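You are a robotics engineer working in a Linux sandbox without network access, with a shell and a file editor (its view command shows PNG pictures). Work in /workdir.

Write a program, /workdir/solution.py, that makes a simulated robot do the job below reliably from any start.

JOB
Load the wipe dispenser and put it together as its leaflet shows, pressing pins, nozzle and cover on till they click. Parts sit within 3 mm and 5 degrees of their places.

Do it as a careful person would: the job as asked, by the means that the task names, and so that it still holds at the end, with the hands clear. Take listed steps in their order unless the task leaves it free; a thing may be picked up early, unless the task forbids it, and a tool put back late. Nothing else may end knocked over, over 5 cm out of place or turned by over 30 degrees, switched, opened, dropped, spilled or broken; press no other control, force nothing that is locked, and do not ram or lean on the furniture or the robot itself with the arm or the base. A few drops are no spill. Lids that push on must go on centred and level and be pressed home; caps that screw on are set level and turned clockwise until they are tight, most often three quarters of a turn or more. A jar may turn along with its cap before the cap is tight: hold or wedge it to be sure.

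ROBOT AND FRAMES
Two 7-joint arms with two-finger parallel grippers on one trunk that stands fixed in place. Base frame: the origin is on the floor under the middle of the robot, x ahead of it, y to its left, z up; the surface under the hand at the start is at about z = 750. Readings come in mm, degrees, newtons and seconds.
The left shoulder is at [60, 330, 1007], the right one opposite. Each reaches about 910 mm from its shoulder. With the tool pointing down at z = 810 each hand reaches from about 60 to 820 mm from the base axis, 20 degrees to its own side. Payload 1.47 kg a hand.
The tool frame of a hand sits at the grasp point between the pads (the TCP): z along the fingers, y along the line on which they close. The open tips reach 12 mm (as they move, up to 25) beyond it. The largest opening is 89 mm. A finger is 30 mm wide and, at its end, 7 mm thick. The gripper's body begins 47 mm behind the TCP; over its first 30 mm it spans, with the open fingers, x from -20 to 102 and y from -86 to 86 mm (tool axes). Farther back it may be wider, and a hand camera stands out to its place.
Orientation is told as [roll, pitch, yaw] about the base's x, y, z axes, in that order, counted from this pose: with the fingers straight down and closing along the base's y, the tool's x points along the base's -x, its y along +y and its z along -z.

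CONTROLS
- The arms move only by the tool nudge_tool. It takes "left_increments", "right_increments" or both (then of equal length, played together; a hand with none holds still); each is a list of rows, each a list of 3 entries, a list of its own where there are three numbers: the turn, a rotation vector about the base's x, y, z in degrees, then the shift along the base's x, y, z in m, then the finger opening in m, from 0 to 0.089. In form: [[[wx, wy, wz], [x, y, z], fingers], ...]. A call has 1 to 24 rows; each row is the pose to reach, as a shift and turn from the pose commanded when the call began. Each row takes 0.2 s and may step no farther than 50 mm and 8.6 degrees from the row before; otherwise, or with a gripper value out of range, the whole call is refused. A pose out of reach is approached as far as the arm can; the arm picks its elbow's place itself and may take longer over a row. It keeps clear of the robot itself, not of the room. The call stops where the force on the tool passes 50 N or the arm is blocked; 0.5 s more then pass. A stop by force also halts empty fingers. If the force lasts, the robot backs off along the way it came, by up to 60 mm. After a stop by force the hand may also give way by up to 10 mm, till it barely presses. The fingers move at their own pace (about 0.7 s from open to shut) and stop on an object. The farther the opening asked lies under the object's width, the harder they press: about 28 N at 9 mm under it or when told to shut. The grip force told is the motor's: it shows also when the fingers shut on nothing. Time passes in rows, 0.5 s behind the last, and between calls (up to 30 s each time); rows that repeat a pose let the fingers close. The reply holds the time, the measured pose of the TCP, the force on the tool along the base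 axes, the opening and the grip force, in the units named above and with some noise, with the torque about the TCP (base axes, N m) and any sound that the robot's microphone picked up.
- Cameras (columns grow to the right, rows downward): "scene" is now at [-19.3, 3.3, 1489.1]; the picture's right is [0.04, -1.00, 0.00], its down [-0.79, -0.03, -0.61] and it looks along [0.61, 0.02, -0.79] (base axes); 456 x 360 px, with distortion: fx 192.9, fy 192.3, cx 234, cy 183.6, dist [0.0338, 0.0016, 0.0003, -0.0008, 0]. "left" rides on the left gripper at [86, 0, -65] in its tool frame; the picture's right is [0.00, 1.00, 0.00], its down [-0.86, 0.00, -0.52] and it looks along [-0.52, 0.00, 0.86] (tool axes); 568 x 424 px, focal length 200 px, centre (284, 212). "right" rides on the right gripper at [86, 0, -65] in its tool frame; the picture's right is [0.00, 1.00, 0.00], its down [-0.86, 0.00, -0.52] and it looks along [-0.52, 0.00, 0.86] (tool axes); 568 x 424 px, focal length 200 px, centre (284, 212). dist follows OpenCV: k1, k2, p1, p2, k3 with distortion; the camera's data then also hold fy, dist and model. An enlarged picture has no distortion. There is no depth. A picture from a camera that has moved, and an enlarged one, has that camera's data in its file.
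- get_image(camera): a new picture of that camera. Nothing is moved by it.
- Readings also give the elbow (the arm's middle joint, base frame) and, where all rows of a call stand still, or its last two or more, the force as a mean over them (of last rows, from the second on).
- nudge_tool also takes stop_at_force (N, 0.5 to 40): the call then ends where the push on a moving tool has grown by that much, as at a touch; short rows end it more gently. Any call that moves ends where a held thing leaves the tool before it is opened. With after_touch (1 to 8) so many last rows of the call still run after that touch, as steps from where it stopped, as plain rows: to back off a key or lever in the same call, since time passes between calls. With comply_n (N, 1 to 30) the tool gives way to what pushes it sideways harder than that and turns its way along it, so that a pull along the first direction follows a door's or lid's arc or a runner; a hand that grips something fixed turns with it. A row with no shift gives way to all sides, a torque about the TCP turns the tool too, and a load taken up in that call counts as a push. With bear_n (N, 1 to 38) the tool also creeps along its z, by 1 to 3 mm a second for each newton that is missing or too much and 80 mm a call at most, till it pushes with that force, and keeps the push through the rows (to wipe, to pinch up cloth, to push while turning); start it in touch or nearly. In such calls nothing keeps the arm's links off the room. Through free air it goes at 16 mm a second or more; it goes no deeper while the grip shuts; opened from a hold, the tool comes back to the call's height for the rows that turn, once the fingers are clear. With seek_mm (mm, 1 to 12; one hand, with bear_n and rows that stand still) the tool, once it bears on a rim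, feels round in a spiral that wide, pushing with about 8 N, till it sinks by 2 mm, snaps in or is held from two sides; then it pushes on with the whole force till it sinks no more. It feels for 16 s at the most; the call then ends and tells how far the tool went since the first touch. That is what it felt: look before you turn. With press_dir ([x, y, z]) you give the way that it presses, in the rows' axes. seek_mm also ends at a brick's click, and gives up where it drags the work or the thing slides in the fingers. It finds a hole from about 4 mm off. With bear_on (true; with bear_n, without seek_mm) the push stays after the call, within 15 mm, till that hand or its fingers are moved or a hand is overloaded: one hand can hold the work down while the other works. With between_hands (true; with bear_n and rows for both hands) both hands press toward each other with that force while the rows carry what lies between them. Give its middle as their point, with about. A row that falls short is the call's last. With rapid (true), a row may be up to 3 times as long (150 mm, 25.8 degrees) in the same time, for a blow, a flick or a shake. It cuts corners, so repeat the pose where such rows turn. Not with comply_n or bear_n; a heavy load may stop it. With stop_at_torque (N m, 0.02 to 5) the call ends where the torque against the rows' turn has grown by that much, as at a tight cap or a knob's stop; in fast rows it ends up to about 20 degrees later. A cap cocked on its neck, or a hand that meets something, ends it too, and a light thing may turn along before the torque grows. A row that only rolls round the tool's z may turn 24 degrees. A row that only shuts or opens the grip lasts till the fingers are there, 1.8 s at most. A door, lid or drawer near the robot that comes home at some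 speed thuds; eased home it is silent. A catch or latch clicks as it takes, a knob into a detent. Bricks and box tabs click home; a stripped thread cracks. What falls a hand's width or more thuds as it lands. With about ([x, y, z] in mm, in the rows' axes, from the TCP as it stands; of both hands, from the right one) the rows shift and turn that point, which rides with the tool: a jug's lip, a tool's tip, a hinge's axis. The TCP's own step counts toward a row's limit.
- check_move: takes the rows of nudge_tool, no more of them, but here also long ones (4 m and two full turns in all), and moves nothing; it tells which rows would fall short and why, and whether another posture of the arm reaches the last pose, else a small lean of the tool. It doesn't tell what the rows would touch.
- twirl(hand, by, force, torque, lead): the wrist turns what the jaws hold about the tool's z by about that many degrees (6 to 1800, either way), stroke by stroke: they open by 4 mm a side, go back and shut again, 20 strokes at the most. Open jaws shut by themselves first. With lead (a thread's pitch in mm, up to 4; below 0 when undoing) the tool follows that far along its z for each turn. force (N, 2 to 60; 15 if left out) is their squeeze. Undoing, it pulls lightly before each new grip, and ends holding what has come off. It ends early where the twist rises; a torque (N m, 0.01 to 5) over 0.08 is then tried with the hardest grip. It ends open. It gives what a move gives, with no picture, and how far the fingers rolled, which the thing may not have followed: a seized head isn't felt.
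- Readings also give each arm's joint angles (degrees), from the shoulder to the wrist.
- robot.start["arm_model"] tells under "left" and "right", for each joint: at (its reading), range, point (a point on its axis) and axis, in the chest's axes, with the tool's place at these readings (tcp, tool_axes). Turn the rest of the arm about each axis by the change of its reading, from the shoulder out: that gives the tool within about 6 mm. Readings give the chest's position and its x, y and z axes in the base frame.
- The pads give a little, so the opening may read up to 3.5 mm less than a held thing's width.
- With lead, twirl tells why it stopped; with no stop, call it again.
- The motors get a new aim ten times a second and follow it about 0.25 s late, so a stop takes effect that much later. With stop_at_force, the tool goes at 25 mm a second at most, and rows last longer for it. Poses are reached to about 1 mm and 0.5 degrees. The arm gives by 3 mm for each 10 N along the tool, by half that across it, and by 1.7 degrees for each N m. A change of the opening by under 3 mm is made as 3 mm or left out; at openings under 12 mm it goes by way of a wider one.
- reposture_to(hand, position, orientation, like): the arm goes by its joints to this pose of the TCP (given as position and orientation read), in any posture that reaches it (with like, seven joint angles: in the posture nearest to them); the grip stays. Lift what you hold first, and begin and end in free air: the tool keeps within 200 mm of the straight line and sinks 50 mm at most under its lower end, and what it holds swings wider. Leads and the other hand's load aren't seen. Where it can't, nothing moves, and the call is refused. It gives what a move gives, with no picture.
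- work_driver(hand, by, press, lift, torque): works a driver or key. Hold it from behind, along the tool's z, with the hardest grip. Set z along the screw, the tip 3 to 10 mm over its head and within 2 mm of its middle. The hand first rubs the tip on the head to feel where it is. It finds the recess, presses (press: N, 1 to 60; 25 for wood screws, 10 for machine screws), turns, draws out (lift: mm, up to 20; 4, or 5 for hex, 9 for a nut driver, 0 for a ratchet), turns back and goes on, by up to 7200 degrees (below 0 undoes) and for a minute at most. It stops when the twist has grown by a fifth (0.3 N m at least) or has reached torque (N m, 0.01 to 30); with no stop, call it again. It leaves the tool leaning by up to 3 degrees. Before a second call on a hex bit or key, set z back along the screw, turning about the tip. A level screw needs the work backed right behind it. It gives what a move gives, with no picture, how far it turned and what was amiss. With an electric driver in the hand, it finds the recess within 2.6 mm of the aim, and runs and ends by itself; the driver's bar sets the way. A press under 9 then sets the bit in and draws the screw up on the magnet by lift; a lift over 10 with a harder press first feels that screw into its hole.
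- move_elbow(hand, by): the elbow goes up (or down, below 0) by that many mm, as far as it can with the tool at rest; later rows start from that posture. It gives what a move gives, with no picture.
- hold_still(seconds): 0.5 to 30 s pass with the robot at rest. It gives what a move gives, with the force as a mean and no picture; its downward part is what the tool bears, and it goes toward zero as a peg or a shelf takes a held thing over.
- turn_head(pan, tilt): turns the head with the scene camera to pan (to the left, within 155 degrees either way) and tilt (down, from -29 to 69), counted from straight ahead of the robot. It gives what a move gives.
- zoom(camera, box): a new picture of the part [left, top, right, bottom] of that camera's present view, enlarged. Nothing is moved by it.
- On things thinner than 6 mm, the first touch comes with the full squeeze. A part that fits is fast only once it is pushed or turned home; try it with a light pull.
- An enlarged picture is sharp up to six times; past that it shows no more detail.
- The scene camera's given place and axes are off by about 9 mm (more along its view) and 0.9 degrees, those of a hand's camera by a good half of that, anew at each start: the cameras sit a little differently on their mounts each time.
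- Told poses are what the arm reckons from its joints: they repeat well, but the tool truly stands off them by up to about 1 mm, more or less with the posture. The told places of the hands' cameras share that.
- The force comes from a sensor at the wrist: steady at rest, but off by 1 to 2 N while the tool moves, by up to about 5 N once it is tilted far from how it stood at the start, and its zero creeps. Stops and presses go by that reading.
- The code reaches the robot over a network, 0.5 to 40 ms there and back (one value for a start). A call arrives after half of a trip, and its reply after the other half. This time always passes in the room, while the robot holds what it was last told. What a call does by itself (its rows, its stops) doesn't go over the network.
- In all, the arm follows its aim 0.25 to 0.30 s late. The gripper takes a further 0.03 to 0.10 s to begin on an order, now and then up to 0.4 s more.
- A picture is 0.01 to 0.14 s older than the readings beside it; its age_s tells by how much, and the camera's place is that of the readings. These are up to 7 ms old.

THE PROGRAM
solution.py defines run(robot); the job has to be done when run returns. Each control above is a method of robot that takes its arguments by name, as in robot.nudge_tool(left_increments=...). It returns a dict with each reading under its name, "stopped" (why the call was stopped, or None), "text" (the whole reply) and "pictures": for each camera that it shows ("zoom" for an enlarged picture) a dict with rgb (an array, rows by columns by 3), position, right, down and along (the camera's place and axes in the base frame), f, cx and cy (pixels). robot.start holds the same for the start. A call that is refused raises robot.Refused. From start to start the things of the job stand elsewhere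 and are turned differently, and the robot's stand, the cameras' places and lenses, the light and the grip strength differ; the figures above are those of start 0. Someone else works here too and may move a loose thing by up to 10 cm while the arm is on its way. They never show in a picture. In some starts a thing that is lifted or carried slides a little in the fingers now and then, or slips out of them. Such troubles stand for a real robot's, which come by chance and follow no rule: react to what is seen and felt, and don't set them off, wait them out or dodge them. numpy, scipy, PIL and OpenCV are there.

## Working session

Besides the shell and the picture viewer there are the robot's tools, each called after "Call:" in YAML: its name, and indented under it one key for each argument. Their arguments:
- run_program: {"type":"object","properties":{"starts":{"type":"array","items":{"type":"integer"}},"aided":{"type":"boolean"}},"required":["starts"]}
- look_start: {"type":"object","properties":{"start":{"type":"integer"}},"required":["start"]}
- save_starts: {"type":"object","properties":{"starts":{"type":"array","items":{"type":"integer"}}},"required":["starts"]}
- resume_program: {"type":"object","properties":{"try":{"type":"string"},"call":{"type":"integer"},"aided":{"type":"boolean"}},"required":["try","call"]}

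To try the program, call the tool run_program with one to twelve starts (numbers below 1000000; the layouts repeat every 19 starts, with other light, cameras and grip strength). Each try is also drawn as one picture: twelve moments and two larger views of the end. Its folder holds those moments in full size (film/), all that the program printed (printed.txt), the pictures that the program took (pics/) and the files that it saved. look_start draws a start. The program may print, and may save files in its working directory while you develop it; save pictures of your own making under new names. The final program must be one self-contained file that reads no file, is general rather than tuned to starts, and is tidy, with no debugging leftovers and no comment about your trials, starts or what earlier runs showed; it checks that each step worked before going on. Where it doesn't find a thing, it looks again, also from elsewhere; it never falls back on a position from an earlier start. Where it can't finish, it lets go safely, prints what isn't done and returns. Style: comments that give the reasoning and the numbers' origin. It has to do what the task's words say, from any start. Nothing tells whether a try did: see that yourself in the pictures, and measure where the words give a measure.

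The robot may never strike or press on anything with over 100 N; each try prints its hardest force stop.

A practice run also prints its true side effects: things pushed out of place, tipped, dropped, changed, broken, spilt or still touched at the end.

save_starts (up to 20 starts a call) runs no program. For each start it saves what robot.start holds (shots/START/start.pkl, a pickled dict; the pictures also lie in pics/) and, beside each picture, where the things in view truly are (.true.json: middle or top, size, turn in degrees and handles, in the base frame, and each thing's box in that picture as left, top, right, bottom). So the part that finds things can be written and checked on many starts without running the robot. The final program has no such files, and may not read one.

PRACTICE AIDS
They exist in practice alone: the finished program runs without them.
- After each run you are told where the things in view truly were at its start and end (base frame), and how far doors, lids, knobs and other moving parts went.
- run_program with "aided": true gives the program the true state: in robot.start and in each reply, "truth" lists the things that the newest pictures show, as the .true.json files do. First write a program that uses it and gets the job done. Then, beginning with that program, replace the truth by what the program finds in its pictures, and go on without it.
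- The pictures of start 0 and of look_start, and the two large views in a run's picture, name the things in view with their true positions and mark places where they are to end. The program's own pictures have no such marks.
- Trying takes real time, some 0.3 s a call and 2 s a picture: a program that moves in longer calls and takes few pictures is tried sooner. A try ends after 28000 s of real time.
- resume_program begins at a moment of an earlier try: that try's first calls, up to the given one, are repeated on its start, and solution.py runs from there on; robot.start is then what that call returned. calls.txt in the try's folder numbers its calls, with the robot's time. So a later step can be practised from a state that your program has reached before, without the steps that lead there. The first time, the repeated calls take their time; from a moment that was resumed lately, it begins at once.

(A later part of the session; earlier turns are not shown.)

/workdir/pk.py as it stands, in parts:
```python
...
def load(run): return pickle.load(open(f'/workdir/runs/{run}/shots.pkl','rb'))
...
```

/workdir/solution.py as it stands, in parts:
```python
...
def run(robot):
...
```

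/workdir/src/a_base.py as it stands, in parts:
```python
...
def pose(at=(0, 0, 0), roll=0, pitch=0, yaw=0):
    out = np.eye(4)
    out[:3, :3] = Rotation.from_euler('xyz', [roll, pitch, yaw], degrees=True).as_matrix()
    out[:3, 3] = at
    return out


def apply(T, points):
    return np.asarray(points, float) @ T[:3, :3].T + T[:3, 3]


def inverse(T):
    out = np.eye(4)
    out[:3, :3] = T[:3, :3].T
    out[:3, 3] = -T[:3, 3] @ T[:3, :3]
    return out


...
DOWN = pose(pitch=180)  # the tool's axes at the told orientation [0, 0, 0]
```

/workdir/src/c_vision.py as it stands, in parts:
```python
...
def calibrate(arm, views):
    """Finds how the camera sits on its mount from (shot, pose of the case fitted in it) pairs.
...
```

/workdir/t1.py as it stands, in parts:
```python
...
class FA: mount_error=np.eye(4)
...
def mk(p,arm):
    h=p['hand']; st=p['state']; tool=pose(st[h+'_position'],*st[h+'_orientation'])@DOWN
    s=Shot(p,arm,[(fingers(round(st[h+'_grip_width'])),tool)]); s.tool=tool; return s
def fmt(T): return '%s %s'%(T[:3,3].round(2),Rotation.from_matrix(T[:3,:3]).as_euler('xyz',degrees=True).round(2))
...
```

View /workdir/pics/m1.png

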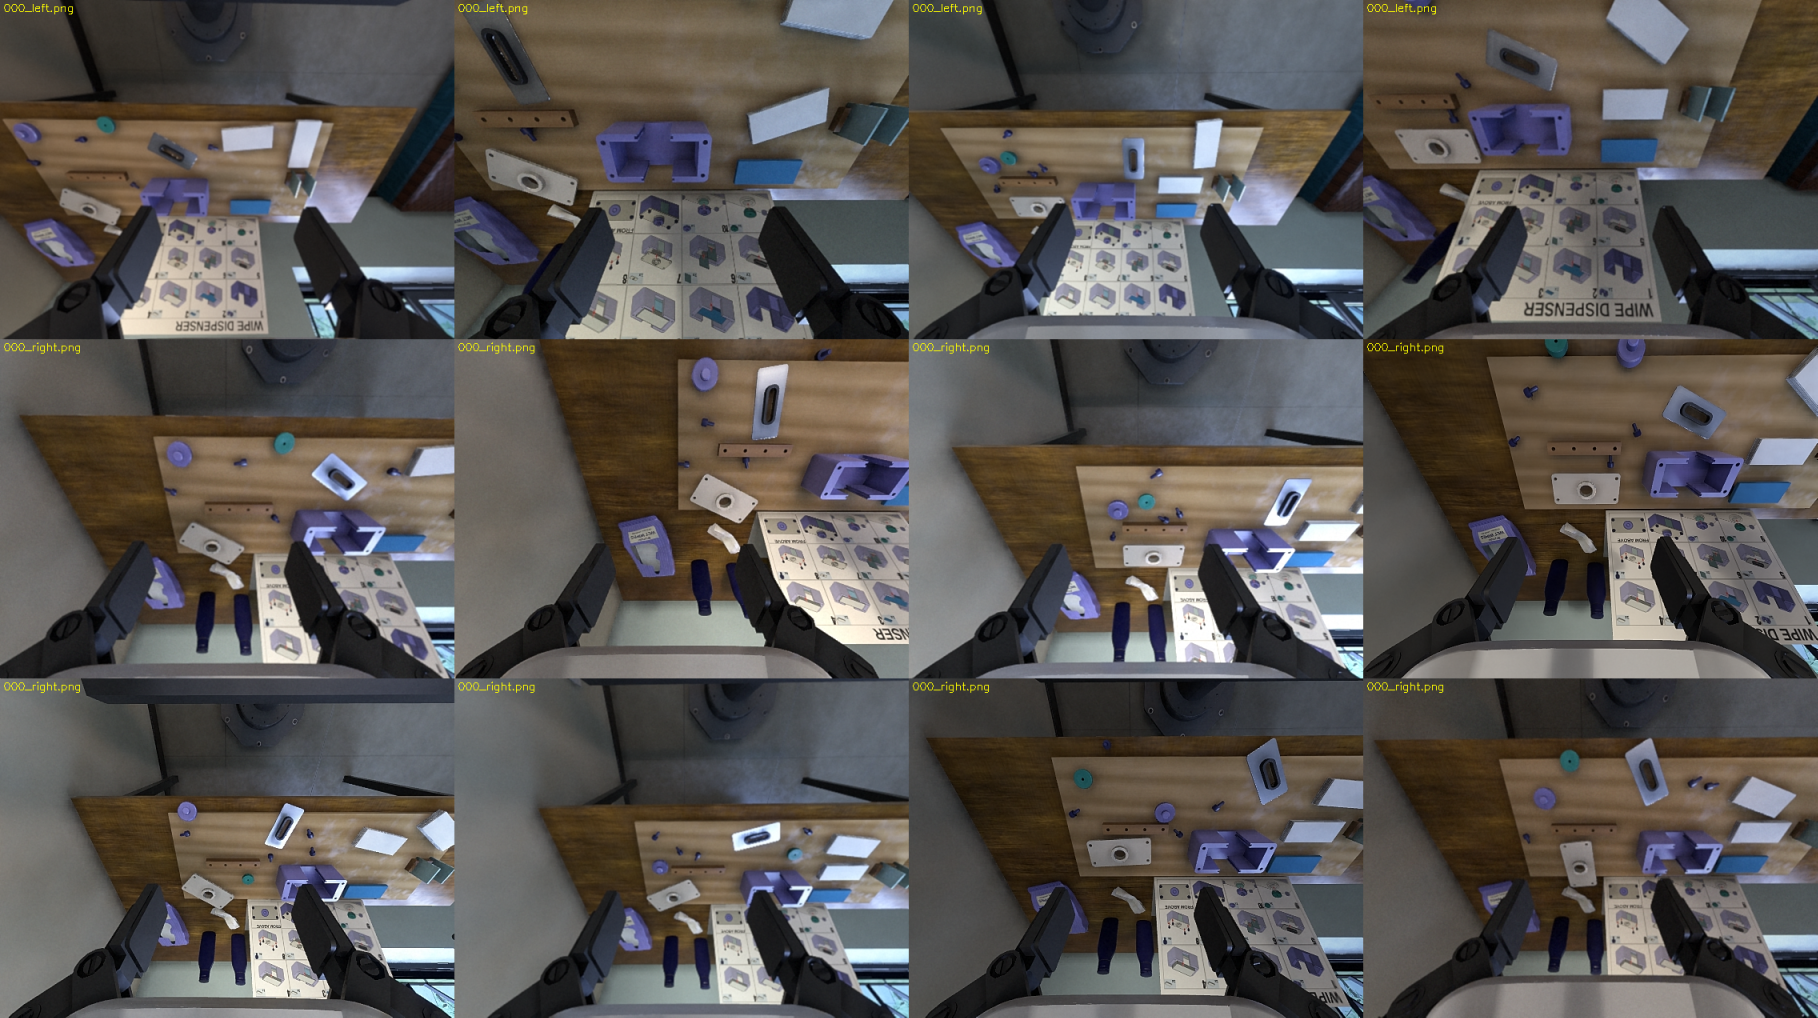

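```bash
cd /workdir; python3 - <<'E'
import pickle,numpy as np,json
exec(open('src/a_base.py').read())
for i in range(0,19):
    s=pickle.load(open(f'shots/{i}/start.pkl','rb'))
    o=[]
    for h in('left','right'):
        p=s['pictures'][h]; T=pose(s[h+'_position'],*s[h+'_orientation'])@DOWN
        o+=[p['f'],p['cx'],p['cy'],p['rgb'].shape,'dist' in p,apply(inverse(T),p['position']).round(1)]
    p=s['pictures']['scene']
    print(i,*o,p['f'],p['rgb'].shape)
print(s['pictures']['left'].keys(),s['pictures']['scene'].keys())
names={}
for i in range(19):
    th={}
    for c in('scene','left','right'):
        for t in json.load(open(f'shots/{i}/pics/000_{c}.true.json'))['things']:
            th[(t['name'],tuple(t['centre']))]=t
    b=[t for t in th.values() if 'board' in t['name']][0]['centre']
    for t in th.values():
        if not any(k in t['name'] for k in('pad','refill','plate','window','lid','pin','nozzle','case','board')): print(i,t['name'],np.array(t['centre'])-[b[0],b[1],0],t['size'],t['yaw'])
E
```

```text
0 199.8 284.0 212.0 (424, 568, 3) False [ 85.8   0.3 -65.3] 199.8 284.0 212.0 (424, 568, 3) False [ 85.3   1.1 -64.7] 192.9 (360, 456, 3)
1 199.8 284.0 212.0 (424, 568, 3) False [ 86.4   0.3 -65.4] 199.8 284.0 212.0 (424, 568, 3) False [ 86.1   1.3 -64.7] 213.9 (360, 456, 3)
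2 199.8 284.0 212.0 (424, 568, 3) False [ 86.3   0.4 -64.9] 199.8 284.0 212.0 (424, 568, 3) False [ 86.4   1.2 -64.9] 168.5 (360, 456, 3)
3 199.8 284.0 212.0 (424, 568, 3) False [ 86.2  -0.4 -65.5] 199.8 284.0 212.0 (424, 568, 3) False [ 86.5  -1.4 -64.6] 214.8 (360, 456, 3)
4 199.8 284.0 212.0 (424, 568, 3) False [ 86.2  -0.4 -65.4] 199.8 284.0 212.0 (424, 568, 3) False [ 85.6  -0.6 -64.9] 199.1 (360, 456, 3)
5 199.8 284.0 212.0 (424, 568, 3) False [ 86.7   0.5 -65.7] 199.8 284.0 212.0 (424, 568, 3) False [ 87.7   1.  -64.5] 229.6 (360, 456, 3)
6 199.8 284.0 212.0 (424, 568, 3) False [ 86.9   0.4 -65.6] 199.8 284.0 212.0 (424, 568, 3) False [ 87.9   0.5 -64.3] 228.3 (360, 456, 3)
7 199.8 284.0 212.0 (424, 568, 3) False [ 86.7   0.2 -65.3] 199.8 284.0 212.0 (424, 568, 3) False [ 88.   -0.2 -64.6] 198.5 (360, 456, 3)
8 199.8 284.0 212.0 (424, 568, 3) False [ 86.7   0.5 -65.6] 199.8 284.0 212.0 (424, 568, 3) False [ 87.7   0.8 -64.8] 201.7 (360, 456, 3)
9 199.8 284.0 212.0 (424, 568, 3) False [ 87.   -0.6 -65.6] 199.8 284.0 212.0 (424, 568, 3) False [ 87.3  -1.5 -64.8] 197.9 (360, 456, 3)
10 199.8 284.0 212.0 (424, 568, 3) False [ 85.8   0.5 -65.3] 199.8 284.0 212.0 (424, 568, 3) False [ 85.4   0.8 -65. ] 218.1 (360, 456, 3)
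11 199.8 284.0 212.0 (424, 568, 3) False [ 86.1  -0.2 -65.3] 199.8 284.0 212.0 (424, 568, 3) False [ 85.7  -0.6 -64.6] 231.8 (360, 456, 3)
12 199.8 284.0 212.0 (424, 568, 3) False [ 86.2  -0.3 -65.5] 199.8 284.0 212.0 (424, 568, 3) False [ 85.5  -0.6 -64.6] 178.2 (360, 456, 3)
13 199.8 284.0 212.0 (424, 568, 3) False [ 86.8  -0.3 -65.8] 199.8 284.0 212.0 (424, 568, 3) False [ 87.2  -0.9 -64.6] 201.8 (360, 456, 3)
14 199.8 284.0 212.0 (424, 568, 3) False [ 86.6   0.6 -65.7] 199.8 284.0 212.0 (424, 568, 3) False [ 87.6   1.  -64.5] 185.6 (360, 456, 3)
15 199.8 284.0 212.0 (424, 568, 3) False [ 86.   -0.2 -65.1] 199.8 284.0 212.0 (424, 568, 3) False [ 85.   -0.4 -64.5] 175.8 (360, 456, 3)
16 199.8 284.0 212.0 (424, 568, 3) False [ 85.9   0.4 -65.4] 199.8 284.0 212.0 (424, 568, 3) False [ 85.2   0.9 -64.6] 237.0 (360, 456, 3)
17 199.8 284.0 212.0 (424, 568, 3) False [ 86.6   0.1 -65.6] 199.8 284.0 212.0 (424, 568, 3) False [ 87.4   0.3 -64.5] 173.0 (360, 456, 3)
18 199.8 284.0 212.0 (424, 568, 3) False [ 86.7   0.2 -65. ] 199.8 284.0 212.0 (424, 568, 3) False [ 87.3   0.  -64.8] 176.1 (360, 456, 3)
dict_keys(['position', 'right', 'down', 'along', 'f', 'cx', 'cy', 'age_s', 'rgb']) dict_keys(['position', 'right', 'down', 'along', 'f', 'cx', 'cy', 'fy', 'dist', 'model', 'age_s', 'rgb'])
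2 dispenser leaflet [266.  40. 883.] [420.0, 193.0, 265.0] -90.0
3 dispenser leaflet [266.  40. 883.] [420.0, 193.0, 265.0] -90.0
4 dispenser leaflet [266.  40. 883.] [420.0, 193.0, 265.0] -90.0
6 dispenser leaflet [266.  40. 883.] [420.0, 193.0, 265.0] -90.0
7 dispenser leaflet [266.  40. 883.] [420.0, 193.0, 265.0] -90.0
8 dispenser leaflet [266.  40. 883.] [420.0, 193.0, 265.0] -90.0
9 dispenser leaflet [266.  40. 883.] [420.0, 193.0, 265.0] -90.0
10 dispenser leaflet [266.  40. 883.] [420.0, 193.0, 265.0] -90.0
11 dispenser leaflet [266.  40. 883.] [420.0, 193.0, 265.0] -90.0
14 dispenser leaflet [266.  40. 883.] [420.0, 193.0, 265.0] -90.0
15 dispenser leaflet [266.  40. 883.] [420.0, 193.0, 265.0] -90.0
16 dispenser leaflet [266.  40. 883.] [420.0, 193.0, 265.0] -90.0
17 dispenser leaflet [266.  40. 883.] [420.0, 193.0, 265.0] -90.0
18 dispenser leaflet [266.  40. 883.] [420.0, 193.0, 265.0] -90.0
```

```bash
cd /workdir; python3 - <<'E'
exec(open('t1.py').read().split("if __name__")[0])
for run in('006_start0','007_start0','008_start0'):
  for p in load(run):
    s=mk(p,None); C=inverse(s.tool)@s.told
    print(run[:3],p['hand'],p['tag'].ljust(14),fmt(C),'|',fmt(s.tool@DOWN))
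E
```

```text
006 right case           [ 85.39   1.02 -64.55] [-3.118e+01  1.000e-02  9.008e+01] | [567.4  15.7 965.8] [ -0.   -0.1 -10.1]
006 right case           [ 86.26   1.33 -64.53] [-3.119e+01 -1.000e-02  8.999e+01] | [601.4   8.8 969.3] [ -0.1  14.7 -50. ]
006 right case           [ 87.49   1.   -64.55] [-3.115e+01  4.000e-02  9.001e+01] | [599.8   7.  969.7] [  0.4  15.  -90.3]
006 right case           [ 8.775e+01 -7.000e-02 -6.438e+01] [-31.1    0.1   90.02] | [599.1   9.4 970.1] [  -0.   15. -135.]
006 right case           [ 87.45  -0.51 -64.6 ] [-3.108e+01  4.000e-02  9.007e+01] | [609.8  10.  969.3] [-1.0e-01  1.0e+01  1.8e+02]
006 right case           [ 87.32   0.88 -64.12] [-3.118e+01  8.000e-02  9.000e+01] | [ 534.6   47.1 1023.6] [ 19.9   9.9 -90. ]
006 right case           [ 85.74   1.26 -64.39] [-3.126e+01 -4.000e-02  9.007e+01] | [517.9  40.  973.5] [  0.  -14.6 -20.3]
006 right case           [ 85.43  -1.43 -64.66] [-3.110e+01 -9.000e-02  9.008e+01] | [600.1 -23.3 966.5] [ 0.1  0.3 89.7]
006 left grip_back      [ 85.75   0.19 -65.29] [-3.117e+01 -3.000e-02  9.005e+01] | [420.1 149.6 979.5] [  0.1 -58.9 -89.9]
006 left grip_back      [ 85.75   0.19 -65.29] [-3.117e+01 -3.000e-02  9.005e+01] | [420.1 149.6 979.5] [  0.1 -58.9 -89.9]
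006 left grip_back      [ 85.8    0.19 -65.38] [-3.117e+01 -3.000e-02  9.005e+01] | [420.1 149.6 979.5] [  0.1 -58.9 -89.9]
006 left grip_back      [ 85.8    0.19 -65.38] [-3.117e+01 -3.000e-02  9.005e+01] | [420.1 149.6 979.5] [  0.1 -58.9 -89.9]
006 left grip_side      [ 85.75   0.19 -65.29] [-3.117e+01 -3.000e-02  9.005e+01] | [420.1 149.6 979.5] [  0.1 -58.9 -89.9]
006 left grip_side      [ 85.75   0.19 -65.29] [-3.117e+01 -3.000e-02  9.005e+01] | [420.1 149.6 979.5] [  0.1 -58.9 -89.9]
006 left grip_side      [ 85.75   0.19 -65.29] [-3.117e+01 -3.000e-02  9.005e+01] | [420.1 149.6 979.5] [  0.1 -58.9 -89.9]
007 left caseL          [ 86.05   0.16 -65.35] [-3.114e+01 -4.000e-02  9.001e+01] | [566.7   4.8 965.9] [ 0.3 -0.1  9.7]
007 left caseL          [ 85.78  -0.55 -65.79] [-3.114e+01 -1.000e-02  9.005e+01] | [600.2  12.3 968.9] [-0.3 14.7 49.6]
007 left caseL          [ 86.07  -0.32 -65.45] [-3.110e+01 -7.000e-02  9.006e+01] | [600.   12.  970.5] [-0.  15.  89.9]
007 left caseL          [ 86.53  -0.64 -65.35] [-3.110e+01 -3.000e-02  9.007e+01] | [599.   11.8 969.8] [  0.   14.9 135. ]
007 left caseL          [ 87.09  -0.22 -65.47] [-3.112e+01  7.000e-02  9.006e+01] | [609.7  10.8 969.6] [1.000e-01 1.000e+01 1.799e+02]
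007 left caseL          [ 85.92  -0.81 -65.38] [-3.112e+01 -1.000e-02  9.006e+01] | [ 534.2  -27.7 1023.5] [-20.  10.  90.]
007 left caseL          [ 85.35   0.2  -65.24] [-31.17  -0.1   90.06] | [516.7 -19.9 973.1] [ -0.3 -14.9  20.1]
007 left casetop        [ 86.27  -0.4  -65.18] [-3.116e+01 -7.000e-02  9.005e+01] | [599.6  47.  940.8] [-0.2 30.3 89.9]
007 left slot           [ 86.27  -0.4  -65.18] [-3.116e+01 -7.000e-02  9.005e+01] | [599.6  47.  940.8] [-0.2 30.3 89.9]
007 left slot           [ 86.27  -0.5  -65.18] [-3.116e+01 -7.000e-02  9.005e+01] | [599.6  47.  940.8] [-0.2 30.3 89.9]
007 left caseside       [ 8.583e+01  7.000e-02 -6.508e+01] [-31.17   0.    89.98] | [475.6  -4.2 892.5] [ -0.4 -29.7  10.2]
007 left pad_top        [ 86.34  -0.47 -65.66] [-3.113e+01  2.000e-02  9.010e+01] | [659.9 253.9 878.4] [ 0.1 25.  89.9]
007 left pad_side       [ 85.3    0.09 -65.24] [-3.118e+01 -5.000e-02  8.998e+01] | [550.  205.7 867.9] [  0.2 -34.9   9.8]
007 left refill_top     [ 86.28  -0.29 -65.46] [-3.106e+01 -3.000e-02  9.009e+01] | [461.1 276.3 878.8] [-0.3 24.9 89.5]
007 left refill_side    [ 85.42   0.23 -65.06] [-3.115e+01 -8.000e-02  9.002e+01] | [350.7 228.9 867.8] [  0. -35.  10.]
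007 left plate_top      [ 86.26  -0.44 -65.48] [-3.112e+01  1.000e-02  9.003e+01] | [447.1  90.7 873.5] [-0.1 25.  90.2]
007 left plate_side     [ 85.4    0.2  -65.04] [-31.14  -0.14  90.05] | [336.9  42.5 862.5] [ -0.  -35.   10.2]
007 left win_top        [ 86.55  -0.7  -65.25] [-3.113e+01 -3.000e-02  9.008e+01] | [555.  385.  903.6] [ 0.1 25.1 90.1]
007 left win_side       [ 85.63   0.27 -64.96] [-31.2   -0.15  90.05] | [445.1 336.9 892.9] [  0.1 -35.   10. ]
007 left win_face       [ 85.79  -0.21 -65.24] [-31.14  -0.12  89.99] | [537.  254.2 902.4] [  0.2 -30.   79.8]
007 right lid_top        [ 87.23   1.37 -64.15] [-3.119e+01  4.000e-02  9.002e+01] | [ 664.8 -314.6  870.1] [  0.4  28.  -90.1]
007 right lid_held       [ 86.37   1.62 -64.7 ] [-3.121e+01 -1.000e-02  9.007e+01] | [ 664.7 -278.2  800.3] [  0.2  -0.2 -53. ]
007 left lid_under      [ 85.7    0.46 -65.21] [-3.118e+01 -4.000e-02  9.007e+01] | [419.8 150.  980.3] [  0.1 -58.9 -90.2]
007 left lid_under      [ 85.75   0.35 -65.29] [-3.118e+01  7.000e-02  9.007e+01] | [419.8 150.  980.3] [  0.  -58.9 -90.2]
007 left lid_under      [ 85.84   0.46 -65.24] [-3.118e+01 -3.000e-02  9.007e+01] | [419.8 150.  980.3] [  0.1 -58.9 -90.2]
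007 right nozzle_top     [ 87.1    1.29 -64.34] [-3.115e+01  5.000e-02  9.001e+01] | [ 398.1 -155.9  863.1] [ -0.1  28.  -90. ]
007 right nozzle_held    [ 87.14   1.25 -64.91] [-3.112e+01  8.000e-02  9.011e+01] | [ 398.3 -119.4  798.2] [ -0.1  -0.4 -89.7]
007 left nozzle_under   [ 85.75   0.46 -65.29] [-3.118e+01 -3.000e-02  9.007e+01] | [419.8 150.  980.3] [  0.1 -58.9 -90.2]
007 left nozzle_under   [ 85.75   0.46 -65.29] [-3.118e+01 -3.000e-02  9.007e+01] | [419.8 150.  980.3] [  0.1 -58.9 -90.2]
007 left nozzle_under   [ 85.75   0.64 -65.29] [-31.18  -0.11  90.12] | [419.8 150.1 980.3] [  0.1 -58.9 -90.1]
007 right cover_top      [ 87.41   1.14 -64.44] [-31.14   0.1   90.06] | [ 488.1 -320.9  869.8] [ -0.1  27.6 -90.3]
007 right cover_held     [ 87.35   0.91 -64.59] [-3.115e+01  9.000e-02  9.004e+01] | [ 488.  -284.7  793.4] [  0.1   0.4 -90. ]
007 left cover_under    [ 85.75   0.46 -65.29] [-3.118e+01 -3.000e-02  9.007e+01] | [419.8 150.  980.3] [  0.1 -58.9 -90.2]
007 left cover_under    [ 85.75   0.46 -65.29] [-3.118e+01 -3.000e-02  9.007e+01] | [419.8 150.  980.3] [  0.1 -58.9 -90.2]
007 left cover_under    [ 85.78   0.64 -65.15] [-31.18  -0.11  90.12] | [419.9 150.2 980.3] [  0.1 -58.9 -90.1]
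007 right pin_top        [ 87.32   1.06 -64.29] [-31.13   0.11  90.05] | [ 489.3 -241.6  861.3] [ -0.1  28.3 -90.4]
007 right rack_top       [ 86.96   1.28 -64.25] [-3.113e+01  5.000e-02  9.001e+01] | [ 559.8 -249.8  870.5] [  0.   28.3 -90.4]
008 right noz            [ 87.4    0.99 -64.8 ] [-3.121e+01  8.000e-02  9.009e+01] | [ 665.4 -278.8  822.4] [ -0.1  -0.  -89.8]
008 right noz            [ 87.3    1.12 -64.66] [-3.114e+01  6.000e-02  9.010e+01] | [ 665.4 -279.   860.4] [ -0.2  -0.1 -90.3]
008 right noz            [ 87.33   0.91 -64.9 ] [-3.120e+01  3.000e-02  9.007e+01] | [ 661.9 -279.5  866. ] [ -0.3   0.2 -89.9]
```

```bash
cd /workdir; python3 - <<'E'
exec(open('t1.py').read().split("if __name__")[0])
CAM=pose((86,0,-65))@pose(yaw=90)@pose(roll=-31.15)
for mode in('told','tool','mixed'):
    arms={}
    def mk2(p,arm):
        s=mk(p,arm)
        if mode=='tool': s.told=s.tool@CAM
        if mode=='mixed': s.told[:3,3]=(s.tool@CAM)[:3,3]
        return s
    for run,tag,h in(('006_start0','case','right'),('007_start0','caseL','left')):
        arm=arms[h]=FA(); views=[]
        for p in load(run):
            if p['tag']!=tag: continue
            s=mk2(p,arm)
            T,q=fit(CASE,pose((600,10,762),yaw=-90),[s],(30,30,30,1,1,5),shift=20,reach=4); views.append((s,T))
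        T,sc=calibrate(arm,views); print(mode,h,'CAL',fmt(T),round(sc,3),fmt(arm.mount_error))
    init={'lid':(LID,pose((665,-280,762),yaw=127)),'cover':(COVER,pose((488,-286,762)))}
    for p in load('007_start0'):
        k=p['tag'].split('_')[0]
        if k in init and not p['tag'].endswith('under'):
            s=mk2(p,arms[p['hand']]); sh,T=init[k]; T,q=fit(sh,T,[s],shift=5)
            print('  ',p['tag'],fmt(T),round(q,2),'in tool',fmt(inverse(s.tool)@T))
E
```

```text
told right CAL [599.86  11.23 762.88] [  0.     0.   -90.03] 0.165 [-7.05 -3.09 -2.31] [-0.13 -0.12  0.16]
told left CAL [600.78  10.16 763.13] [  0.     0.   -90.14] 0.164 [ 0.34 -0.   -0.36] [ 0.09  0.21 -0.02]
   lid_top [ 665.59 -277.8   763.2 ] [-5.0000e-02 -7.0000e-02  1.2742e+02] 1.0 in tool [-1.7700e+01 -5.0000e-02  1.1167e+02] [-161.79  -21.53  -41.11]
   lid_held [ 666.3  -277.3   762.91] [ 1.0000e-02 -3.0000e-02  1.2742e+02] 1.0 in tool [-0.12  1.69 37.39] [-179.79    0.23   -0.42]
   cover_top [ 488.63 -284.16  763.06] [ 0.11  0.34 -0.01] 1.0 in tool [-16.89   0.53 111.61] [152.51  -0.34  89.9 ]
   cover_held [ 489.22 -284.01  762.64] [0.14 0.01 0.03] 0.95 in tool [ 0.47  1.17 30.76] [ 1.7974e+02 -1.1000e-01  8.9970e+01]
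tool right CAL [598.49  10.54 762.26] [  0.     0.   -90.17] 0.151 [-7.54 -4.11 -1.7 ] [-0.17 -0.05  0.34]
tool left CAL [600.1   10.02 762.66] [  0.     0.   -90.18] 0.199 [ 0.53 -1.09 -0.38] [-0.09  0.13  0.04]
   lid_top [ 663.87 -278.34  762.71] [-8.0000e-02 -4.0000e-02  1.2728e+02] 1.0 in tool [-18.4   -1.77 111.83] [-161.87  -21.61  -40.98]
   lid_held [ 664.55 -278.17  762.18] [ -0.18  -0.   127.37] 1.0 in tool [ 0.25 -0.24 38.12] [-179.98    0.2    -0.37]
   cover_top [ 487.03 -284.88  762.26] [ 0.05  0.31 -0.01] 1.0 in tool [-17.91  -1.06 111.99] [152.45  -0.31  89.89]
   cover_held [ 487.76 -284.88  762.1 ] [ 0.13 -0.16  0.02] 0.98 in tool [-0.4  -0.29 31.3 ] [1.7973e+02 6.0000e-02 8.9980e+01]
mixed right CAL [598.75  10.36 763.01] [  0.    0.  -90.2] 0.151 [-7.44 -3.28 -2.41] [-0.06 -0.05  0.33]
mixed left CAL [600.25   9.88 762.64] [  0.     0.   -90.26] 0.193 [ 0.59 -0.9  -0.43] [-0.05  0.15  0.08]
   lid_top [ 664.08 -278.86  763.44] [-1.5000e-01 -8.0000e-02  1.2726e+02] 1.0 in tool [-18.52  -1.56 110.94] [-161.96  -21.58  -40.94]
   lid_held [ 664.7  -278.38  763.14] [-1.7000e-01 -5.0000e-02  1.2732e+02] 1.0 in tool [-1.000e-02 -2.300e-01  3.716e+01] [-179.97    0.25   -0.31]
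   cover_top [ 487.35 -285.24  762.99] [ 0.17  0.23 -0.01] 1.0 in tool [-17.89  -0.74 111.18] [152.57  -0.24  89.85]
   cover_held [ 487.97 -285.05  762.95] [ 0.24 -0.24  0.02] 0.98 in tool [-0.56 -0.08 30.44] [1.7984e+02 1.4000e-01 8.9980e+01]
```

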